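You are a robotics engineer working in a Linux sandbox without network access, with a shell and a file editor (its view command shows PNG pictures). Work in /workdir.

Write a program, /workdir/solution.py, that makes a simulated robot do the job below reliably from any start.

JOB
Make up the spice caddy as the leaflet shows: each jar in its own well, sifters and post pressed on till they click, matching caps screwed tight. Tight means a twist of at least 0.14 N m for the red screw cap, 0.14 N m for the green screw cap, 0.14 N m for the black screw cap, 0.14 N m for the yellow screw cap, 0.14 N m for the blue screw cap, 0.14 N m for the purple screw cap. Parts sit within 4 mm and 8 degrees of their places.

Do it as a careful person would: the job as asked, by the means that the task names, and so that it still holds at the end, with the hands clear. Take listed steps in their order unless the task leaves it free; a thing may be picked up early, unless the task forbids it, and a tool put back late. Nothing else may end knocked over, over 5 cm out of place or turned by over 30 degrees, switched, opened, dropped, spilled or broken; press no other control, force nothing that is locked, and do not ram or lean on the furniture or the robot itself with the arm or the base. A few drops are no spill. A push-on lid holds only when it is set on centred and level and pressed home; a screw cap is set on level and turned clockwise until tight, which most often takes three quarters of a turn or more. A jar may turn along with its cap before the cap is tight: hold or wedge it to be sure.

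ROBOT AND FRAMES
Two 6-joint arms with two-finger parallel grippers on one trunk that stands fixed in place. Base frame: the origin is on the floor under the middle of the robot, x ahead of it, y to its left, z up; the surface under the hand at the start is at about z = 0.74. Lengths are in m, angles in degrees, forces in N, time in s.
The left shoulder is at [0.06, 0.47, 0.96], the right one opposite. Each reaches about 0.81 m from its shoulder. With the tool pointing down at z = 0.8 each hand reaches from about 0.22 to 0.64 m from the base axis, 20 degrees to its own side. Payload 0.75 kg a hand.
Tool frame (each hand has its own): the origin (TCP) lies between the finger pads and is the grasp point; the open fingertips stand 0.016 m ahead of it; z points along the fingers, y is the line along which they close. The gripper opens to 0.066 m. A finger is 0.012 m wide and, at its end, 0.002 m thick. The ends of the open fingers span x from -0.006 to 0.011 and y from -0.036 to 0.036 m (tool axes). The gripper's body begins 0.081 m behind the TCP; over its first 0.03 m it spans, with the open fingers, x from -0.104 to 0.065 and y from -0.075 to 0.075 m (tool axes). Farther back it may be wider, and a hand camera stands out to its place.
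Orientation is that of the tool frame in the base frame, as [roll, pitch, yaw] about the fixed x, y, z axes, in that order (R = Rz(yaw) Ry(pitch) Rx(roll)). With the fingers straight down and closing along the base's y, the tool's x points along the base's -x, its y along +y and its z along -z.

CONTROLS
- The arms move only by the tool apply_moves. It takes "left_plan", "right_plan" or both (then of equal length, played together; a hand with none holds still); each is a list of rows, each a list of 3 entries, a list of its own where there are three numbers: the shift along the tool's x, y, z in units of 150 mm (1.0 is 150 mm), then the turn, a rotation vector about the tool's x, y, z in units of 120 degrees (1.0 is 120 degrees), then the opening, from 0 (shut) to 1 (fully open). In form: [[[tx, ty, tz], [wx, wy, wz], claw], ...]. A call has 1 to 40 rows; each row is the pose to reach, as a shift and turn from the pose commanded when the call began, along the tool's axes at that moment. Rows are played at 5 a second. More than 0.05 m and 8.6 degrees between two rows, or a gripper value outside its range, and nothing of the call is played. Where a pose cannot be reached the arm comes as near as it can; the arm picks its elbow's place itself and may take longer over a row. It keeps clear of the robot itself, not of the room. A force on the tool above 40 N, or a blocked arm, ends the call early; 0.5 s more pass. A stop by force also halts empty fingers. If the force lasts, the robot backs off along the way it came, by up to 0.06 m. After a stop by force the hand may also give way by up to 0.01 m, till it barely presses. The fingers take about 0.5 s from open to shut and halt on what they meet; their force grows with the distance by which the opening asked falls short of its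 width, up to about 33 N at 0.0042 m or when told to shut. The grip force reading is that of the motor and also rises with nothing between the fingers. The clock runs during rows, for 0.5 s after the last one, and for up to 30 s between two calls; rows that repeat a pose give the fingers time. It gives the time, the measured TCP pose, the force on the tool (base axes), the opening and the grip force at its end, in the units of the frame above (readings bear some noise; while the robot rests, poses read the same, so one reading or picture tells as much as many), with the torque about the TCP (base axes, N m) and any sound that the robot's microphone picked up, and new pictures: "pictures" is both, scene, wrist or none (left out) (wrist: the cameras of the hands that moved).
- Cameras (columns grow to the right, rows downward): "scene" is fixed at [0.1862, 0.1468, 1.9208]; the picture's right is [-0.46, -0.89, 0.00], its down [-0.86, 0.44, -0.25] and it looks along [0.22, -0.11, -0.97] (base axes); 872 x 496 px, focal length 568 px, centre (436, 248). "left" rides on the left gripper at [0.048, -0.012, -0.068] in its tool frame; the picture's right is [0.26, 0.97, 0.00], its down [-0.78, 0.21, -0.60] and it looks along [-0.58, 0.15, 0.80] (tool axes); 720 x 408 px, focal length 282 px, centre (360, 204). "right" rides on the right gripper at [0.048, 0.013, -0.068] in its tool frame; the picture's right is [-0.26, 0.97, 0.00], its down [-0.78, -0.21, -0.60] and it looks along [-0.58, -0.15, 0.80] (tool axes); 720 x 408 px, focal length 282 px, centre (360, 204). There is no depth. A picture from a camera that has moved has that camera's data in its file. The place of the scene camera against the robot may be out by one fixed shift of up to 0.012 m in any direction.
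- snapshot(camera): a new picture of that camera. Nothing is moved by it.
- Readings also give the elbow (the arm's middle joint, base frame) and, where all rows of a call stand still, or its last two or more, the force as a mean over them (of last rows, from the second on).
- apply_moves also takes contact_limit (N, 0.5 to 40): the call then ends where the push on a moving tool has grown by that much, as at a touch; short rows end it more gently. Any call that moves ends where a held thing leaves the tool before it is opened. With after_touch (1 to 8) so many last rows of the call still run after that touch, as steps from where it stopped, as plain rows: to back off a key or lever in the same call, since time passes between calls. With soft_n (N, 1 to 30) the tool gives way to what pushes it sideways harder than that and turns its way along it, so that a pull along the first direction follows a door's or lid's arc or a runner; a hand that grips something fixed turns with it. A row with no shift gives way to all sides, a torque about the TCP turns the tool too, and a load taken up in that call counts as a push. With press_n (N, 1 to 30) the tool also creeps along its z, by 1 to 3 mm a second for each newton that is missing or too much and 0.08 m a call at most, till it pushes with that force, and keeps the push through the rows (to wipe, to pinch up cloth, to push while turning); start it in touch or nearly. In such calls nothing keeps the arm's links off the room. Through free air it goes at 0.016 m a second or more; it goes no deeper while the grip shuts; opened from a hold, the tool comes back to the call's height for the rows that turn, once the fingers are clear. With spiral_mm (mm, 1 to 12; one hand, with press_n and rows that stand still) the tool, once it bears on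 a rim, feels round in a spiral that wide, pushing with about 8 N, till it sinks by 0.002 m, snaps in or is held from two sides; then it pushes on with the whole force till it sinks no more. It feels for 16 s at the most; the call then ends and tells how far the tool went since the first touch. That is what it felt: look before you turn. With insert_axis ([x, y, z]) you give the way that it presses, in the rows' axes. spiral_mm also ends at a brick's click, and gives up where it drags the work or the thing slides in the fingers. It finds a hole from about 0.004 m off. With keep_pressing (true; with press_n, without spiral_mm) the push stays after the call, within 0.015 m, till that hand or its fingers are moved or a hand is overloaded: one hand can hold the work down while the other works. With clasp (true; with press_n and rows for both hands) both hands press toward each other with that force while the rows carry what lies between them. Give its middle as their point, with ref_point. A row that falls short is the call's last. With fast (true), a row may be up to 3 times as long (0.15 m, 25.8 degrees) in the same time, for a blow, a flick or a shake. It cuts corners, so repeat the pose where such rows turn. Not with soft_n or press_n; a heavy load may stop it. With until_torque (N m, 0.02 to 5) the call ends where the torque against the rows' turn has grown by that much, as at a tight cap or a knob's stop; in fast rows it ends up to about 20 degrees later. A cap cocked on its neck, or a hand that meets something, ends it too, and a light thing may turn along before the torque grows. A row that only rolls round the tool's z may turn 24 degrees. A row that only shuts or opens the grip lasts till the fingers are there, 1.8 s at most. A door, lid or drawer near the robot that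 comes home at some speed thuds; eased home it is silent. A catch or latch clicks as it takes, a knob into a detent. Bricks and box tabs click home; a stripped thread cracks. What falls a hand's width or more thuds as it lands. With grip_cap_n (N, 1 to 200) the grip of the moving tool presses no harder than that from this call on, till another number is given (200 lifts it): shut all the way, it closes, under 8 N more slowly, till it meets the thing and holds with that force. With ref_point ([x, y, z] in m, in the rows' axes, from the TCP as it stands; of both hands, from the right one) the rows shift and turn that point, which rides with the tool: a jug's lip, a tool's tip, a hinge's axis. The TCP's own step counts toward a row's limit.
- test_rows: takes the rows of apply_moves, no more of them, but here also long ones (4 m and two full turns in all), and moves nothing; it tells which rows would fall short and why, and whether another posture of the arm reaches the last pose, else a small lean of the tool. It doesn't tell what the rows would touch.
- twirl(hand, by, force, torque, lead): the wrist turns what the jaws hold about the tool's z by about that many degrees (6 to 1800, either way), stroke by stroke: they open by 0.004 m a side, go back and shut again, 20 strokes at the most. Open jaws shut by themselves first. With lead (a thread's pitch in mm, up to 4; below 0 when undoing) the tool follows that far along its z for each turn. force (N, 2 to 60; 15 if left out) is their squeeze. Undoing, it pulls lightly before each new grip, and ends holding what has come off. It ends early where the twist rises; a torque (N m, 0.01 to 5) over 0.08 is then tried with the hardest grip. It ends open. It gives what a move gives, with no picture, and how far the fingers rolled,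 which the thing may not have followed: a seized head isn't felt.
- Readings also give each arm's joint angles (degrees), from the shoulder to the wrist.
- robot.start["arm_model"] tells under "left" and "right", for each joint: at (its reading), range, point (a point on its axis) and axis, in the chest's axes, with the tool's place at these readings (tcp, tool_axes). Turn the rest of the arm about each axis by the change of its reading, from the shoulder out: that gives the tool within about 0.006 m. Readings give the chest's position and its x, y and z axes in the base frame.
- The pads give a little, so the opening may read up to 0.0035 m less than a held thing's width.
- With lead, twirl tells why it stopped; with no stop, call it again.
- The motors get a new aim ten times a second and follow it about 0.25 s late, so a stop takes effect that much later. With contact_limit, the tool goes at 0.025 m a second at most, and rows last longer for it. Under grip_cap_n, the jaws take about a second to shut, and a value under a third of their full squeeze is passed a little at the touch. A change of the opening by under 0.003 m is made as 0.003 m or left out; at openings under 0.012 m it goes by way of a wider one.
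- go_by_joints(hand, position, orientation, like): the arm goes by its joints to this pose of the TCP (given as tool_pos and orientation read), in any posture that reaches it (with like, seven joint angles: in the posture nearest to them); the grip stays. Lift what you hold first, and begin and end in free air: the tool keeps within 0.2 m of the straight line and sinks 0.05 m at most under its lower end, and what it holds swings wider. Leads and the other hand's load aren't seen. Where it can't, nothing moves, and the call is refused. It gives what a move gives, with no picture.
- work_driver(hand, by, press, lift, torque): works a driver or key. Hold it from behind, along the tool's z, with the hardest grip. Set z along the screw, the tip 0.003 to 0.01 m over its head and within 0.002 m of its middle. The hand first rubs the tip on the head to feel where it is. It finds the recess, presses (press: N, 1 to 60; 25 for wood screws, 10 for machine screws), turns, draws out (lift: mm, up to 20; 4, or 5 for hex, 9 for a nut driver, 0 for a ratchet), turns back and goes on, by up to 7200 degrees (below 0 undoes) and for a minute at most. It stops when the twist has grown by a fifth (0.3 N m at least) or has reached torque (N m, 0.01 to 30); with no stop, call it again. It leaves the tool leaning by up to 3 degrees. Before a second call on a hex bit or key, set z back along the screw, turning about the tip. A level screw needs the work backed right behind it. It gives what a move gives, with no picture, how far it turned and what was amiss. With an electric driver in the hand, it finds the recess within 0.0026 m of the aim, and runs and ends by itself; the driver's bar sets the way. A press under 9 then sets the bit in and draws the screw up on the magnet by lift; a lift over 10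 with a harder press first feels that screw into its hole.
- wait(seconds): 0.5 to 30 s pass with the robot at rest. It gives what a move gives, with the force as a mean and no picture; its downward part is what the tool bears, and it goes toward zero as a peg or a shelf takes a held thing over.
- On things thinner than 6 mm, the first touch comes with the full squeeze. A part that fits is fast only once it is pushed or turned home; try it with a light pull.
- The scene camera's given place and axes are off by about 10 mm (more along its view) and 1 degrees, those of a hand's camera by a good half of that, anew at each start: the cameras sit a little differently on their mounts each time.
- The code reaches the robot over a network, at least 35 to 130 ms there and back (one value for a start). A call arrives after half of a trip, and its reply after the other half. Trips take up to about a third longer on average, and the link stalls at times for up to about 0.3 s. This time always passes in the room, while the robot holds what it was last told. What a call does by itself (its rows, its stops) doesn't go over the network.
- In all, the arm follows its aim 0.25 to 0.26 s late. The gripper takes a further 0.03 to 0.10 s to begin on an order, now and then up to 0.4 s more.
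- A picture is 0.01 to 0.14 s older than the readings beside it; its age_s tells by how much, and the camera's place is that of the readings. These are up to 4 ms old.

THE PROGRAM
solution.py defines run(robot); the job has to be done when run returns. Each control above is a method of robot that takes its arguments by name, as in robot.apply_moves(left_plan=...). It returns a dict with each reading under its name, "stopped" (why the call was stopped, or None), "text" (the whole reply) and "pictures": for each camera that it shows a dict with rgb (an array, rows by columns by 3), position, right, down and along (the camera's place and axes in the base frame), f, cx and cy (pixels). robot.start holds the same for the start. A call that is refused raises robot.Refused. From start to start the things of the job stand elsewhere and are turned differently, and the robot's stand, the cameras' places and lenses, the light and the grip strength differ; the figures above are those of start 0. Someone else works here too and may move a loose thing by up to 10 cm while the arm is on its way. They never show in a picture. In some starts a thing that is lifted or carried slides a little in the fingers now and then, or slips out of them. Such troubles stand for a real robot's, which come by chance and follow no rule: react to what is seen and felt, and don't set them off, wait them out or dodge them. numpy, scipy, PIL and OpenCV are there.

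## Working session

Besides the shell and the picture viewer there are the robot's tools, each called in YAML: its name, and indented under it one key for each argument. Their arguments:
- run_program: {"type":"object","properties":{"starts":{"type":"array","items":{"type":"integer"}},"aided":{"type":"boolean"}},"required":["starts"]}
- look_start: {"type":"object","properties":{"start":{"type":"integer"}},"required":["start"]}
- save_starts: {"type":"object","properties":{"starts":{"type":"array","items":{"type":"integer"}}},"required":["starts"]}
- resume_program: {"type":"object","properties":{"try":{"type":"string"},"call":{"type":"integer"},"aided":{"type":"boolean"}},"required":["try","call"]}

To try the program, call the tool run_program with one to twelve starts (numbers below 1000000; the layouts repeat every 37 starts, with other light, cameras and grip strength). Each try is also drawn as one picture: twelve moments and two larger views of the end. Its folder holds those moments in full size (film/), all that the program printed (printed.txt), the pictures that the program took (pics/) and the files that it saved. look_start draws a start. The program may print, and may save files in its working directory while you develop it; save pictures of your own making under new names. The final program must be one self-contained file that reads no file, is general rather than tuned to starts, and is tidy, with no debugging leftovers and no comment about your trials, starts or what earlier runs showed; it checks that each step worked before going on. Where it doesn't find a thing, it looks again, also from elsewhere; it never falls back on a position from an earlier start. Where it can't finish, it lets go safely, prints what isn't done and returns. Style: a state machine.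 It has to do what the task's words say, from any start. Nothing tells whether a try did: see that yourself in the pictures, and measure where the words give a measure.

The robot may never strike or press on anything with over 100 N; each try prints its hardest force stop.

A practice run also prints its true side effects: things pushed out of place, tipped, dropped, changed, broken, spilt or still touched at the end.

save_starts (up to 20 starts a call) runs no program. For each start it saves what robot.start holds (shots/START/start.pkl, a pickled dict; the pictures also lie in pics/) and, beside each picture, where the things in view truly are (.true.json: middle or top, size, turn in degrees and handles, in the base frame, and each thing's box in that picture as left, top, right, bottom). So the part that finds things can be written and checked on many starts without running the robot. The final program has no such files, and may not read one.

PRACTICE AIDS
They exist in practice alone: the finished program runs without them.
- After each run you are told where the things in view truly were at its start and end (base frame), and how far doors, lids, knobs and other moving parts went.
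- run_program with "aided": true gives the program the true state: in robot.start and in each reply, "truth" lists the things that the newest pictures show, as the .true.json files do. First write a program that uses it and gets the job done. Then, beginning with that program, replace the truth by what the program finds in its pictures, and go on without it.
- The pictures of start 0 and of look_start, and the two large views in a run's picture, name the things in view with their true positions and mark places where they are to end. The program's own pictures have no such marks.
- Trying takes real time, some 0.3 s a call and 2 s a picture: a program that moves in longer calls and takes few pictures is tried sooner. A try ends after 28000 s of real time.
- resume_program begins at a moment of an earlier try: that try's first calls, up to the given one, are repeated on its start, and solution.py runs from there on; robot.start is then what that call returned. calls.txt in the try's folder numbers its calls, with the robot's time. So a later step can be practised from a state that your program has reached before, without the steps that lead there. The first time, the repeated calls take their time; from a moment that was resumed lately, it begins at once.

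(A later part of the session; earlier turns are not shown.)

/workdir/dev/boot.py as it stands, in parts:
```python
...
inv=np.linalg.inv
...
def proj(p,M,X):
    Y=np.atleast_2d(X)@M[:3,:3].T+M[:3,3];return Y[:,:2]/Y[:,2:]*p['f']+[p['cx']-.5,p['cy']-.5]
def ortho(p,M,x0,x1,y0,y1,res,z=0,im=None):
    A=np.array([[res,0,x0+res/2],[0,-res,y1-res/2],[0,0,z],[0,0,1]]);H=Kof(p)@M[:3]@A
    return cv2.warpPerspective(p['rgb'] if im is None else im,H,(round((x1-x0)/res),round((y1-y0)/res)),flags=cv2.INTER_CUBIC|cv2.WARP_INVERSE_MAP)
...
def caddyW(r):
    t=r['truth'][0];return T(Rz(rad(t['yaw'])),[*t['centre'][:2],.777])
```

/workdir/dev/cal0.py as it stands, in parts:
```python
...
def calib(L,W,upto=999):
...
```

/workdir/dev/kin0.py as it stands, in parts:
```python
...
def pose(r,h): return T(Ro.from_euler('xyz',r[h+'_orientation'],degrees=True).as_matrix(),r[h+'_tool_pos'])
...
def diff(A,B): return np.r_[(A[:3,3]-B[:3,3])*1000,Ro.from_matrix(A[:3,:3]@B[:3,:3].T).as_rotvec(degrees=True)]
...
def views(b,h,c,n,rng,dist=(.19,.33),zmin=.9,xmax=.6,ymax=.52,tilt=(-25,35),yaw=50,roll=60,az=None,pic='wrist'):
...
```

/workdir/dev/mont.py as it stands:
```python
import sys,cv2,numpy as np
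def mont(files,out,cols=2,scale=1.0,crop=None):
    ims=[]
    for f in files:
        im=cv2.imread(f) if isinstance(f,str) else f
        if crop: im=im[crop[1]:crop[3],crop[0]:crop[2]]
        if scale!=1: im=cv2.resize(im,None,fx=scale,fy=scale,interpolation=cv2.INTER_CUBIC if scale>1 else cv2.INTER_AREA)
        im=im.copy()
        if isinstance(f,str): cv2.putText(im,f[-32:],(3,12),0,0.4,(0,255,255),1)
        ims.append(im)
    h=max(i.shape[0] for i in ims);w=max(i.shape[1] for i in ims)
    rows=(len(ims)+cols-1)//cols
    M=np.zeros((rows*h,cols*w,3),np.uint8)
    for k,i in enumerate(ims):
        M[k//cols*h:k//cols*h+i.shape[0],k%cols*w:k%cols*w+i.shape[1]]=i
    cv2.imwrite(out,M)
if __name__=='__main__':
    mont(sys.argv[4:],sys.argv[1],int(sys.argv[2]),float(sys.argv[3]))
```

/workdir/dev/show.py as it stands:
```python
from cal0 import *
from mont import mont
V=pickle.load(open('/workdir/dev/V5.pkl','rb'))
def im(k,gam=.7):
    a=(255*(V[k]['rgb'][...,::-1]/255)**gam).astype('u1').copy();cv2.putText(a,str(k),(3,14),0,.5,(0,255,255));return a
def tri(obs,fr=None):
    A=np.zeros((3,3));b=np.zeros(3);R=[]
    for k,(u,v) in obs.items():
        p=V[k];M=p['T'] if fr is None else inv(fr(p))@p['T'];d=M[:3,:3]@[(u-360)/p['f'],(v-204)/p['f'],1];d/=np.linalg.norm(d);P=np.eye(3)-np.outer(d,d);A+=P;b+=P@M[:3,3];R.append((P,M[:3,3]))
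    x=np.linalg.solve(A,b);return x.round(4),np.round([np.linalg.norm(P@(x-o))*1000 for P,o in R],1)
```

View /workdir/v/a.png

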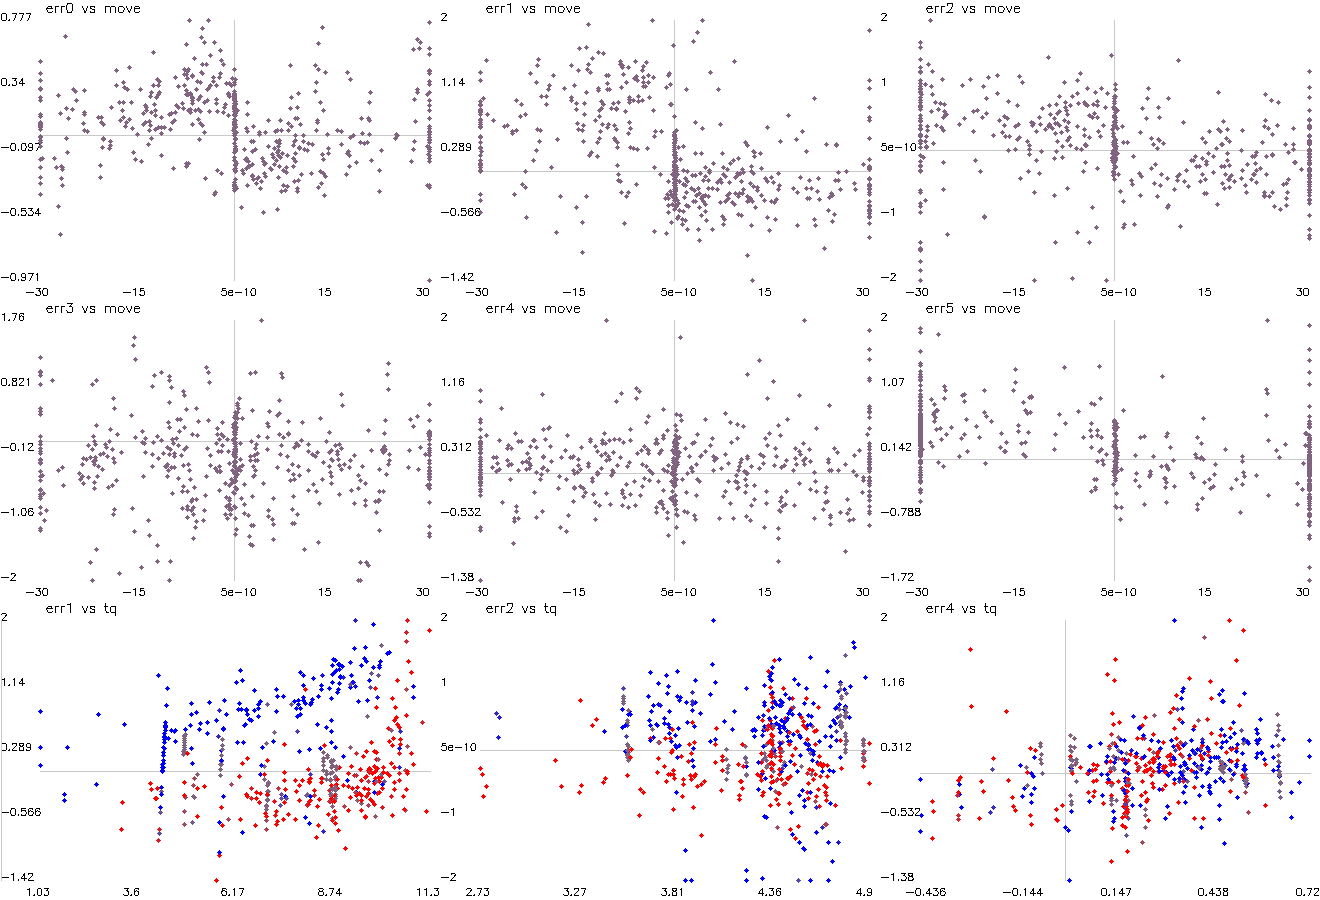

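```bash
cd /workdir; cat > solution.py <<'E'
import sys; sys.path.insert(0,'/workdir/dev')
from cal0 import *
def run(robot):
    so=sys.stdout; sys.stdout=open('out.txt','w',buffering=1)
    b=B(robot); rng=np.random.default_rng(1);tr=robot.start['truth'];h='left'
    cad=np.array(tr[0]['centre'])
    park={'left':T(ori(0),[.36,.3,1.0]),'right':T(ori(0),[.36,-.42,1.05])}
    b.go(park,pic='none',say=False)
    M=T(ori(-30),[.46,.14,.92])
    def st(M,tag,**k):
        r=b.go({h:M},pic='none',say=False,**k);print(tag,r['time'],diff(pose(r,h),M).round(1),np.degrees(ik(h,pose(r,h))-ik(h,M)).round(2),r[h+'_contact_force']);return r
    for i in range(5): st(M,'still',hold=0)
    for i in range(3):
        r=robot.wait(seconds=2);print('wait',r['time'],diff(pose(r,h),M).round(1))
    for ax in range(3):
        for sg in(1,-1):
            for i in range(6):
                M=M.copy();M[ax,3]+=sg*.002;st(M,'xyz'[ax]+str(sg),hold=0)
    for k in range(4):
        G=T(ori(-30),[.46,.14,.92]+rng.uniform(-.03,.03,3));M=G
        for i in range(6):
            r=b.go({h:M},pic='none',say=False,hold=0);print('loop',k,diff(pose(r,h),G).round(1));M=G@inv(pose(r,h))@M
    n0=len(b.log)
    views(b,h,cad,8,rng,xmax=cad[0]+.03,roll=90)
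    c,W,e=calib([b.log[0]]+b.log[n0:],caddyW(robot.start));print(e,W[:3,3],np.degrees(c[h][0]))
    def go(G,**k): return b.go({h:fk(h,ik(h,G)-c[h][0])},**k)
    yaw=tr[0]['yaw']+90
    p=(W@[-.04,-.046,0,1])[:3]
    go(T(ori(yaw),p+[0,0,.13]),g=1);go(T(ori(yaw),p+[0,0,.035]),g=1)
    go(T(ori(yaw),p+[0,0,.0]),g=1,v=.01)
    r=go(T(ori(yaw),p+[0,0,.0]),g=0,hold=4);print(r['truth'][0])
    for i in range(1,4):
        r=go(T(ori(yaw),p+[-.023*i,0,.0]),v=.006,pic='both');print(r['truth'][0],r['left_mean force'])
    r=go(T(ori(yaw),p+[-.069,0,.03]),v=.006,pic='both');print(r['truth'][0],r['left_mean force'],r['left_gripper_force'])
    r=go(T(ori(yaw),p+[-.069,0,.06]),v=.006,pic='both');print(r['truth'][0],r['left_mean force'])
    r=go(T(ori(yaw),p+[-.069,0,.0]),v=.006,pic='both');print(r['truth'][0],r['left_mean force'])
    go(T(ori(yaw),p+[-.069,0,.0]),g=1,hold=3)
    go(T(ori(yaw),p+[-.069,0,.15]),pic='both')
    sys.stdout=so
E
```

```text
(no output)
```

run_program:
  starts: [6]
  aided: true

```text
start 6: the program ran to its end; ended at 112 s after 89 calls; force stops 0; side effects: none; picture: runs/006_start6/film.png
truly, at the start (base frame, m): spice caddy middle [0.519, 0.075, 0.769], turned -85.0 degrees; square paprika jar middle [0.489, 0.395, 0.802], turned -40.0 degrees; square thyme jar middle [0.351, 0.225, 0.792], turned -147.0 degrees; square pepper jar middle [0.483, 0.27, 0.792], turned -156.0 degrees; square mustard jar middle [0.519, 0.5, 0.802], turned -95.0 degrees; square salt jar middle [0.433, 0.618, 0.792], turned -156.0 degrees; square onion jar middle [0.611, 0.508, 0.802], turned 107.0 degrees; sifter middle [0.542, -0.1, 0.746], turned -47.0 degrees; red screw cap middle [0.663, -0.268, 0.753], turned 31.0 degrees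; sifter middle [0.369, -0.085, 0.746], turned 116.0 degrees; green screw cap middle [0.416, -0.213, 0.763], turned -26.0 degrees; sifter middle [0.316, -0.245, 0.756], turned -122.0 degrees; black screw cap middle [0.551, -0.401, 0.753], turned -17.0 degrees; sifter middle [0.559, -0.187, 0.756], turned -179.0 degrees; yellow screw cap middle [0.496, -0.319, 0.763], turned -90.0 degrees; sifter middle [0.315, -0.003, 0.746], turned -1.0 degrees
truly, at the end (base frame, m): spice caddy middle [0.452, 0.074, 0.769], turned -86.0 degrees; square paprika jar middle [0.489, 0.395, 0.802], turned -40.0 degrees; square thyme jar middle [0.347, 0.229, 0.792], turned -160.0 degrees; square pepper jar middle [0.483, 0.27, 0.792], turned -156.0 degrees; square mustard jar middle [0.519, 0.5, 0.802], turned -95.0 degrees; square salt jar middle [0.433, 0.618, 0.792], turned -156.0 degrees; square onion jar middle [0.611, 0.508, 0.802], turned 107.0 degrees; sifter middle [0.542, -0.1, 0.746], turned -47.0 degrees; red screw cap middle [0.663, -0.268, 0.753], turned 31.0 degrees; sifter middle [0.369, -0.085, 0.746], turned 116.0 degrees; green screw cap middle [0.416, -0.213, 0.763], turned -26.0 degrees; sifter middle [0.316, -0.245, 0.756], turned -122.0 degrees; black screw cap middle [0.551, -0.401, 0.753], turned -17.0 degrees; sifter middle [0.559, -0.187, 0.756], turned -179.0 degrees; yellow screw cap middle [0.496, -0.319, 0.763], turned -90.0 degrees; sifter middle [0.315, -0.003, 0.746], turned -1.0 degrees
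```

```bash
cd /workdir; cat runs/006*/out.txt | sed 's/  */ /g; s/.name.: .spice caddy., //; s/.size.: \[[^]]*\], //'
```

```text
still 3.9 [-5.2 2.4 -0.4 -0.2 0.7 0.7] [ 0.06 -0.93 1.71 -0.59 -0.37 -0.54] [-7.4, 6.0, -0.8]
still 4.7 [-4.4 1.7 0. -0.2 0.6 0.5] [ 0.05 -0.78 1.37 -0.57 -0.28 -0.35] [-7.1, 5.8, -0.8]
still 5.5 [-4.3 1.5 0.1 -0.2 0.6 0.5] [ 0.04 -0.74 1.28 -0.57 -0.23 -0.36] [-6.8, 5.6, -1.1]
still 6.3 [-4.2 1.4 0.2 -0.2 0.6 0.4] [ 0.04 -0.71 1.21 -0.57 -0.19 -0.26] [-6.3, 6.5, -0.7]
still 7.2 [-4.1 1.3 0.2 -0.3 0.5 0.4] [ 0.03 -0.76 1.29 -0.55 -0.32 -0.27] [-6.1, 5.4, -1.0]
wait 9.8 [-4.2 1.3 0.3 -0.3 0.5 0.4]
wait 12.4 [-4. 1. 0.3 -0.3 0.5 0.4]
wait 15.0 [-3.9 0.8 0.4 -0.3 0.4 0.4]
x1 15.9 [-4.8 -0.3 0.4 -0.2 0.6 0.2] [-0.15 -0.58 0.94 -0.57 -0.05 -0.25] [-7.2, 5.8, -0.7]
x1 16.7 [-5.6 -1.6 0.2 -0.2 0.6 0. ] [-0.31 -0.53 0.89 -0.57 -0.05 -0.22] [-7.7, 6.7, -2.0]
x1 17.5 [-5.1 -0.8 0.7 -0.2 0.7 0. ] [-0.2 -0.5 0.75 -0.58 0.16 -0.12] [-7.8, 5.3, -1.2]
x1 18.4 [-3.8 -1.4 1.6 -0.2 0.6 0. ] [-0.17 -0.29 0.2 -0.56 0.4 -0.09] [-8.7, 6.6, -2.2]
x1 19.2 [-4.7 -1.4 1.3 -0.2 0.6 0. ] [-0.23 -0.45 0.55 -0.56 0.22 -0.15] [-8.2, 5.6, -0.6]
x1 20.0 [-3.6 -1.2 0.5 -0.2 0.6 0. ] [-0.14 -0.25 0.35 -0.56 0.22 -0.06] [-8.0, 6.3, -1.7]
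x-1 20.9 [-1.5 -1.2 0.5 -0.2 0.6 0. ] [ 0.01 0.15 -0.36 -0.56 0.53 0.08] [-3.4, 3.6, -1.0]
x-1 21.7 [ 0.9 -1.5 0.2 -0.3 0.4 0. ] [ 0.13 0.49 -0.91 -0.53 0.54 0.21] [5.0, -3.9, 0.6]
x-1 22.5 [ 1.5 -0.5 -3.3 -0.1 0.8 0. ] [ 0.28 0.91 -0.97 -0.59 0.58 0.37] [7.0, -4.9, 1.1]
x-1 23.3 [ 2.3 0.2 -5.8 0.1 0.9 0. ] [ 0.37 1.22 -1.03 -0.52 0.54 0.45] [7.4, -5.8, 1.0]
x-1 24.2 [ 3.2 0.2 -7.5 0.2 1.2 0. ] [ 0.46 1.69 -1.53 -0.57 0.86 0.54] [8.5, -7.8, 0.8]
x-1 25.0 [ 2.8 0.2 -8.3 0.3 1.2 -0.2] [ 0.44 1.73 -1.43 -0.59 0.83 0.73] [8.3, -6.8, 1.1]
y1 25.8 [ 1.2 -0.3 -8.3 0.2 1.2 -0.2] [ 0.28 1.43 -0.89 -0.57 0.49 0.57] [8.6, -7.6, -0.4]
y1 26.7 [ 0. -1.4 -8.3 0.2 1.2 -0.2] [ 0.1 1.37 -0.79 -0.57 0.44 0.39] [9.7, -7.1, 0.0]
y1 27.5 [-1.3 -2.4 -7.9 0.2 1.2 -0.1] [-0.08 1.26 -0.67 -0.58 0.43 0.12] [8.1, -7.2, -0.5]
y1 28.3 [-1.8 -3.6 -7.8 0.2 1.2 -0.1] [-0.22 1.34 -0.82 -0.57 0.5 -0.02] [8.5, -7.2, 0.2]
y1 29.2 [-1.2 -3.8 -7.7 0.2 1.2 0. ] [-0.2 1.46 -1.05 -0.57 0.61 -0.09] [8.7, -7.7, 0.6]
y1 30.0 [-1.4 -3.5 -7.5 0.2 1.2 0. ] [-0.19 1.37 -0.93 -0.57 0.58 -0.08] [8.0, -7.0, -0.1]
y-1 30.8 [-1.4 -1.3 -7.5 0.2 1.2 0. ] [ 0.01 1.07 -0.4 -0.57 0.36 0.11] [3.3, -3.3, -1.8]
y-1 31.6 [-1.4 0.8 -6.2 0.2 1.2 0. ] [ 0.19 0.71 -0.03 -0.57 0.35 0.29] [-0.8, 1.9, -1.7]
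y-1 32.5 [-1.2 2.3 -6. 0.2 1.1 0. ] [ 0.33 0.45 0.39 -0.55 0.09 0.43] [-2.9, 4.6, -1.7]
y-1 33.3 [-1.2 1.9 -3.6 0. 0.8 0. ] [ 0.28 0.16 0.42 -0.51 0.05 0.36] [-4.6, 4.3, -2.2]
y-1 34.1 [-0.6 1.8 -0.3 -0.2 0.6 0. ] [ 0.33 -0.1 0.24 -0.56 0.18 0.42] [-7.1, 5.3, -1.6]
y-1 35.0 [ 0. 2.2 1.1 -0.3 0.4 0. ] [ 0.39 -0.27 0.26 -0.53 0.13 0.48] [-8.3, 6.9, -2.0]
z1 35.8 [-0.2 1.5 0.1 -0.3 0.4 0. ] [ 0.32 -0.17 0.27 -0.53 0.01 0.4 ] [-7.1, 6.2, -1.6]
z1 36.6 [-0.5 1.4 0. -0.3 0.5 0. ] [ 0.29 -0.12 0.22 -0.55 0.12 0.38] [-7.0, 5.2, -2.1]
z1 37.5 [-0.7 1.4 -0.9 -0.2 0.6 0. ] [ 0.29 -0.05 0.26 -0.56 0.1 0.37] [-6.9, 6.5, -1.7]
z1 38.3 [-0.7 1.3 -1.5 -0.2 0.7 -0.1] [ 0.28 0.07 0.17 -0.58 0.17 0.46] [-5.4, 5.3, -1.4]
z1 39.1 [-0.9 1.4 -3. -0. 0.7 -0.1] [ 0.25 0.16 0.3 -0.5 0.07 0.41] [-5.6, 4.9, -1.2]
z1 40.0 [-1. 1.5 -3.6 0. 0.8 -0.1] [ 0.25 0.23 0.3 -0.51 0.1 0.42] [-4.6, 5.1, -2.1]
z-1 40.8 [-0.6 1.1 -1.5 -0. 0.7 -0.1] [ 0.24 0.21 -0.08 -0.49 0.39 0.41] [-2.6, 3.1, -1.2]
z-1 41.6 [ 0. 0.8 0.7 -0.3 0.5 -0.1] [ 0.28 0.03 -0.19 -0.55 0.38 0.45] [-3.4, 2.4, -1.1]
z-1 42.5 [ 0.7 -0.1 2.7 -0.4 0.3 -0.1] [ 0.23 -0.02 -0.49 -0.5 0.43 0.4 ] [-0.1, 0.8, 1.2]
z-1 43.3 [ 1.8 -1. 4.5 -0.7 -0. -0.1] [ 0.24 -0.08 -0.72 -0.53 0.31 0.42] [1.5, -0.9, 1.8]
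z-1 44.1 [ 1.7 -1. 4.4 -0.8 -0.1 -0.1] [ 0.23 -0.19 -0.52 -0.52 0.12 0.41] [1.9, -2.0, 2.3]
z-1 45.0 [ 1.9 -1.2 4.7 -0.8 -0.1 -0.1] [ 0.23 -0.14 -0.67 -0.52 0.21 0.41] [1.4, -0.8, 1.5]
loop 0 [ 1.6 -1.6 -8.1 0.1 1. 0.4]
loop 0 [ 0.3 1.2 -0.6 -0.1 0. 0.2]
loop 0 [-0.3 1.9 -0.4 0.3 -0.1 -0.1]
loop 0 [-0.9 0.4 0.4 0.2 -0.2 -0.3]
loop 0 [-3.4 -0.6 0.5 0. 0.4 -0.2]
loop 0 [-2.2 -1.3 0.9 -0.2 0.1 -0.2]
loop 1 [-0.8 2. 0. -0. 0.4 -0.3]
loop 1 [ 0.6 0.6 0.4 -0.1 0.3 0.1]
loop 1 [ 1. 0.2 0.6 -0.3 0.1 0.2]
loop 1 [ 0.6 -1.1 0.6 0.2 -0.1 0.1]
loop 1 [ 1.4 -2. 0.5 -0. -0.4 0.1]
loop 1 [-1.5 -1.2 -6.1 0.2 0.3 -0.1]
loop 2 [-0.6 -3.6 -8.1 0.1 0.8 -0.2]
loop 2 [ 0. -0.1 -0.4 0.1 0. -0. ]
loop 2 [ 0. 0.1 -0.3 0.1 0. -0. ]
loop 2 [ 0. 0.2 -0.2 0.1 0. -0. ]
loop 2 [ 0. 0.8 -0.6 -0.2 0.1 0.1]
loop 2 [ 0.1 0.6 -0.4 -0.4 -0. 0.1]
loop 3 [ 2.9 -1.9 -7.6 0.3 0.7 0. ]
loop 3 [-1. 1.2 0.7 -0.1 0.3 0. ]
loop 3 [-0.3 1.1 0.7 -0.3 -0.1 -0. ]
loop 3 [-0.3 1.2 0.7 0.1 -0.4 0. ]
loop 3 [-2.3 1.6 1.6 0.3 0.2 -0. ]
loop 3 [ 0.2 -1.5 4.6 -0.3 -0.4 -0. ]
0.08860998839475796 [0.51888942 0.07510236 0.77613224] [-0.41234517 0.25318179 -0.31110513 1.17782686 0.24545272 1.61443662]
75 left [0.469 0.111 0.907] t 89.9 err [-2.6 -0.7 1.2 -0. 0.5 -0.6] [-8.6, 9.0, -1.6] 0.0659 []
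76 left [0.47 0.111 0.812] t 91.5 err [ 1.1 -3.8 4.5 -0.7 -0.3 -0.2] [2.0, -2.6, 1.3] 0.0659 []
77 left [0.47 0.111 0.777] t 93.4 err [ 1.2 -4. 7.4 -0.8 -0.4 -0.2] [1.7, -1.3, 2.8] 0.0659 []
78 left [0.47 0.111 0.777] t 95.2 err [ 1.2 -0.9 5.8 -0.3 -0. 0.1] [-0.7, 1.5, 3.8] 0.0344 []
{'centre': [0.52, 0.074, 0.769], 'yaw': -85.0, 'tilt': 0, 'foot_top_z': [0.74, 0.798]}
79 left [0.447 0.111 0.777] t 97.0 err [14.9 3.1 5.3 -0.6 -1.1 0.8] [14.1, -7.0, 2.1] 0.0344 []
{'centre': [0.511, 0.078, 0.769], 'yaw': -85.0, 'tilt': 0, 'foot_top_z': [0.74, 0.798]} [12.7, -7.27, 2.11]
80 left [0.424 0.111 0.777] t 98.9 err [17.9 7.2 3.9 -0.5 -1.2 1.2] [12.6, -6.4, 1.9] 0.0344 []
{'centre': [0.493, 0.083, 0.769], 'yaw': -85.0, 'tilt': 0, 'foot_top_z': [0.74, 0.798]} [12.68, -5.5, 1.68]
81 left [0.4 0.111 0.777] t 100.8 err [18.3 9.2 2.2 -0.2 -1. 1.4] [10.7, -2.3, -0.1] 0.0344 []
{'centre': [0.472, 0.085, 0.769], 'yaw': -84.0, 'tilt': 0, 'foot_top_z': [0.74, 0.798]} [12.27, -4.48, 0.89]
82 left [0.4 0.111 0.807] t 102.8 err [ -0.3 7.6 -18.3 1.6 1.5 1.1] [8.1, -5.7, -12.0] 0.0344 []
{'centre': [0.454, 0.085, 0.775], 'yaw': -84.0, 'tilt': 2, 'foot_top_z': [0.74, 0.811]} [7.18, -5.88, -11.35] 32.8
83 left [0.4 0.111 0.837] t 104.9 err [ -5.4 10.1 -24.4 2.5 2.4 0.9] [0.8, 0.4, -12.6] 0.0344 []
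{'centre': [0.447, 0.087, 0.791], 'yaw': -85.0, 'tilt': 10, 'foot_top_z': [0.74, 0.842]} [1.41, 0.2, -12.53]
84 left [0.4 0.111 0.777] t 107.9 err [-0.9 -1.1 3.1 0.2 0.4 0.2] [-1.6, 1.6, 3.6] 0.0344 []
{'centre': [0.452, 0.074, 0.769], 'yaw': -86.0, 'tilt': 0, 'foot_top_z': [0.74, 0.798]} [-1.29, 1.49, 3.25]
85 left [0.4 0.111 0.777] t 109.6 err [-0.4 -2.2 3.1 -0.1 0.2 0.2] [-2.8, 1.3, 0.4] 0.0659 []
86 left [0.4 0.111 0.927] t 111.4 err [ -4. 1.1 -12.7 0.9 1.2 0.2] [-0.7, 0.2, -2.2] 0.0659 []
```

```bash
cd /workdir
cd dev; cat >> show.py <<'E'
def face(key,o,z,x=None,rx=.035,z0=-.01,z1=.115,res=.00025,off=0,grid=.01):
    p=V[key];o=np.array(o,float);z=np.array(z,float);z/=np.linalg.norm(z)
    if x is None: x=np.cross(z,p['T'][:3,3]-o)
    x=x/np.linalg.norm(x);n=np.cross(x,z)
    a=ortho(p,inv(p['T'])@T(np.array([x,z,n]).T,o+n*off),-rx,rx,z0,z1,res,im=im(key))
    for g in np.arange(-.2,.2,grid):
        u=int(round((g+rx)/res));v=int(round((z1-g)/res))
        cv2.line(a,(u,0),(u,8),(0,255,0));cv2.line(a,(0,v),(8,v),(0,255,0));cv2.putText(a,'%d'%round(g*1000),(10,v+4),0,.35,(0,255,0))
        for g2 in np.arange(-.2,.2,grid): cv2.circle(a,(u,int(round((z1-g2)/res))),1,(0,255,0),-1)
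    return a
E
python3 -c "
from show import *
mont([im((74,i,'l')) for i in (61,62,63,64,66,68,75,78,79,81)],'../v/a.png',2,1)
"
```

```text
(no output)
```

View /workdir/v/a.png

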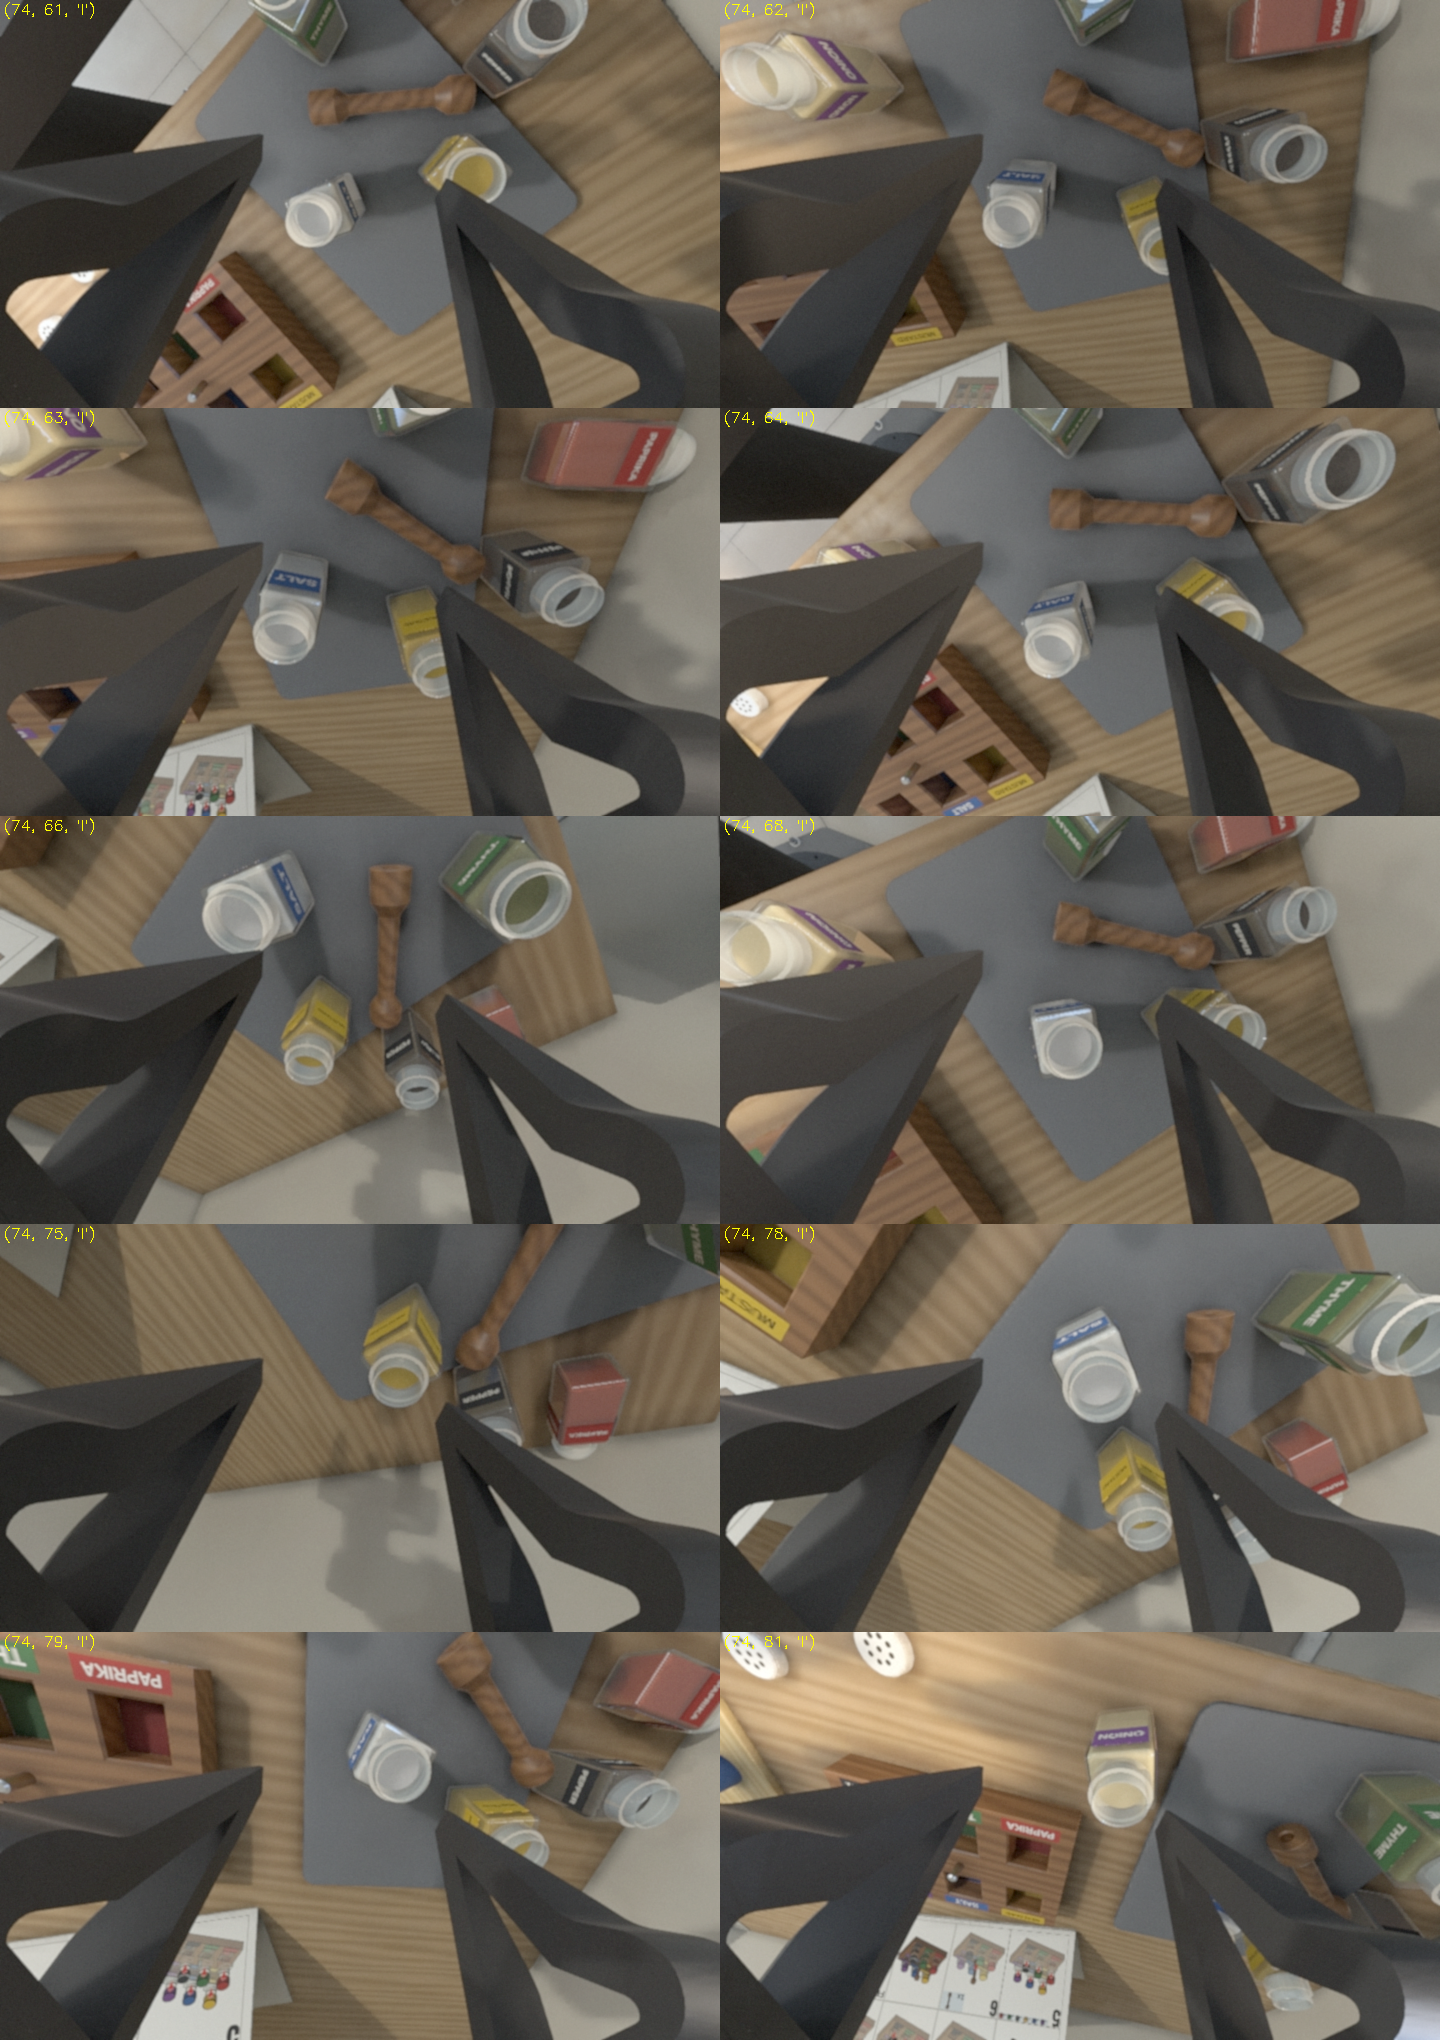

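```bash
cd /workdir/dev; python3 -c "
from show import *
k=lambda i:(74,i,'l')
a,e=tri({k(61):(310,107),k(62):(1050-720,84),k(63):(337,477-408),k(64):(1050-720,509-408),k(66):(391,869-816),k(68):(1057-720,921-816)});print(a,e)
b,e=tri({k(61):(455,93),k(62):(1184-720,148),k(63):(464,563-408),k(64):(1212-720,516-408),k(66):(386,1011-816),k(68):(1194-720,951-816)});print(b,e)
s,e=tri({k(61):(313,222),k(62):(1012-720,221),k(63):(281,640-408),k(64):(1054-720,651-408),k(66):(238,919-816),k(68):(1072-720,1050-816)});print(s,e)
ims=[face(kk,a,b-a,rx=.025,z1=.16,res=.0002) for kk in (k(61),k(64),(0,62,'l'),(0,63,'l'),(37,62,'l'),(37,64,'l'))]
mont(ims,'../v/a.png',6)
# jars: best face views
C=[]
for key,p in V.items():
  for t in V[0,0,'l']['truth'][1:7]:
    if t['tilt']: z=Rz(rad(t['yaw']))[:,0];R=np.array([np.cross([0,0,1],z),[0,0,1],z]).T
    else: R=Rz(rad(t['yaw']))
    o=t['centre']-R[:,2]*.052+[.001,0,-.003]
    for j in range(4):
      n=(R@Rz(j*np.pi/2))[:,0];c=o+R[:,2]*.06+n*.022;d=p['T'][:3,3]-c;D=np.linalg.norm(d)
      uv=proj(p,inv(p['T']),[o,o+R[:,2]*.104])
      if (inv(p['T'])@[*c,1])[2]>0 and (uv>[30,15]).all() and (uv<[690,230]).all() and (uv[:,1]<125+(uv[:,0]>300)*100).all(): C.append(((d@n/D)**2/D,key,t['name'],o,R[:,2],np.cross(R[:,2],n)))
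C.sort(key=lambda c:-c[0])
print([(c[1],c[2][7:10],round(c[0],1)) for c in C[:12]])
mont([face(c[1],c[3],c[4],c[5],off=o) for c in C[:6] for o in(0,.022)],'../v/b.png',6)
"
```

```text
[0.3644 0.4147 0.7698] [0.9 1.6 1.2 1.2 1.1 1.9]
[0.4421 0.5171 0.7664] [0.8 0.6 1.4 0.4 0.2 1. ]
[0.4468 0.3716 0.8421] [0.4 1.5 2.6 0.9 0.8 0.2]
[((0, 71, 'l'), 'pep', np.float64(2.4)), ((0, 71, 'l'), 'pep', np.float64(2.4)), ((0, 80, 'l'), 'mus', np.float64(2.3)), ((74, 69, 'l'), 'mus', np.float64(2.3)), ((0, 69, 'l'), 'mus', np.float64(2.3)), ((0, 69, 'l'), 'mus', np.float64(2.3)), ((74, 69, 'l'), 'mus', np.float64(2.3)), ((0, 77, 'l'), 'mus', np.float64(2.3)), ((37, 74, 'l'), 'mus', np.float64(2.3)), ((74, 71, 'l'), 'pep', np.float64(2.3)), ((74, 71, 'l'), 'pep', np.float64(2.3)), ((37, 71, 'l'), 'pep', np.float64(2.3))]
```

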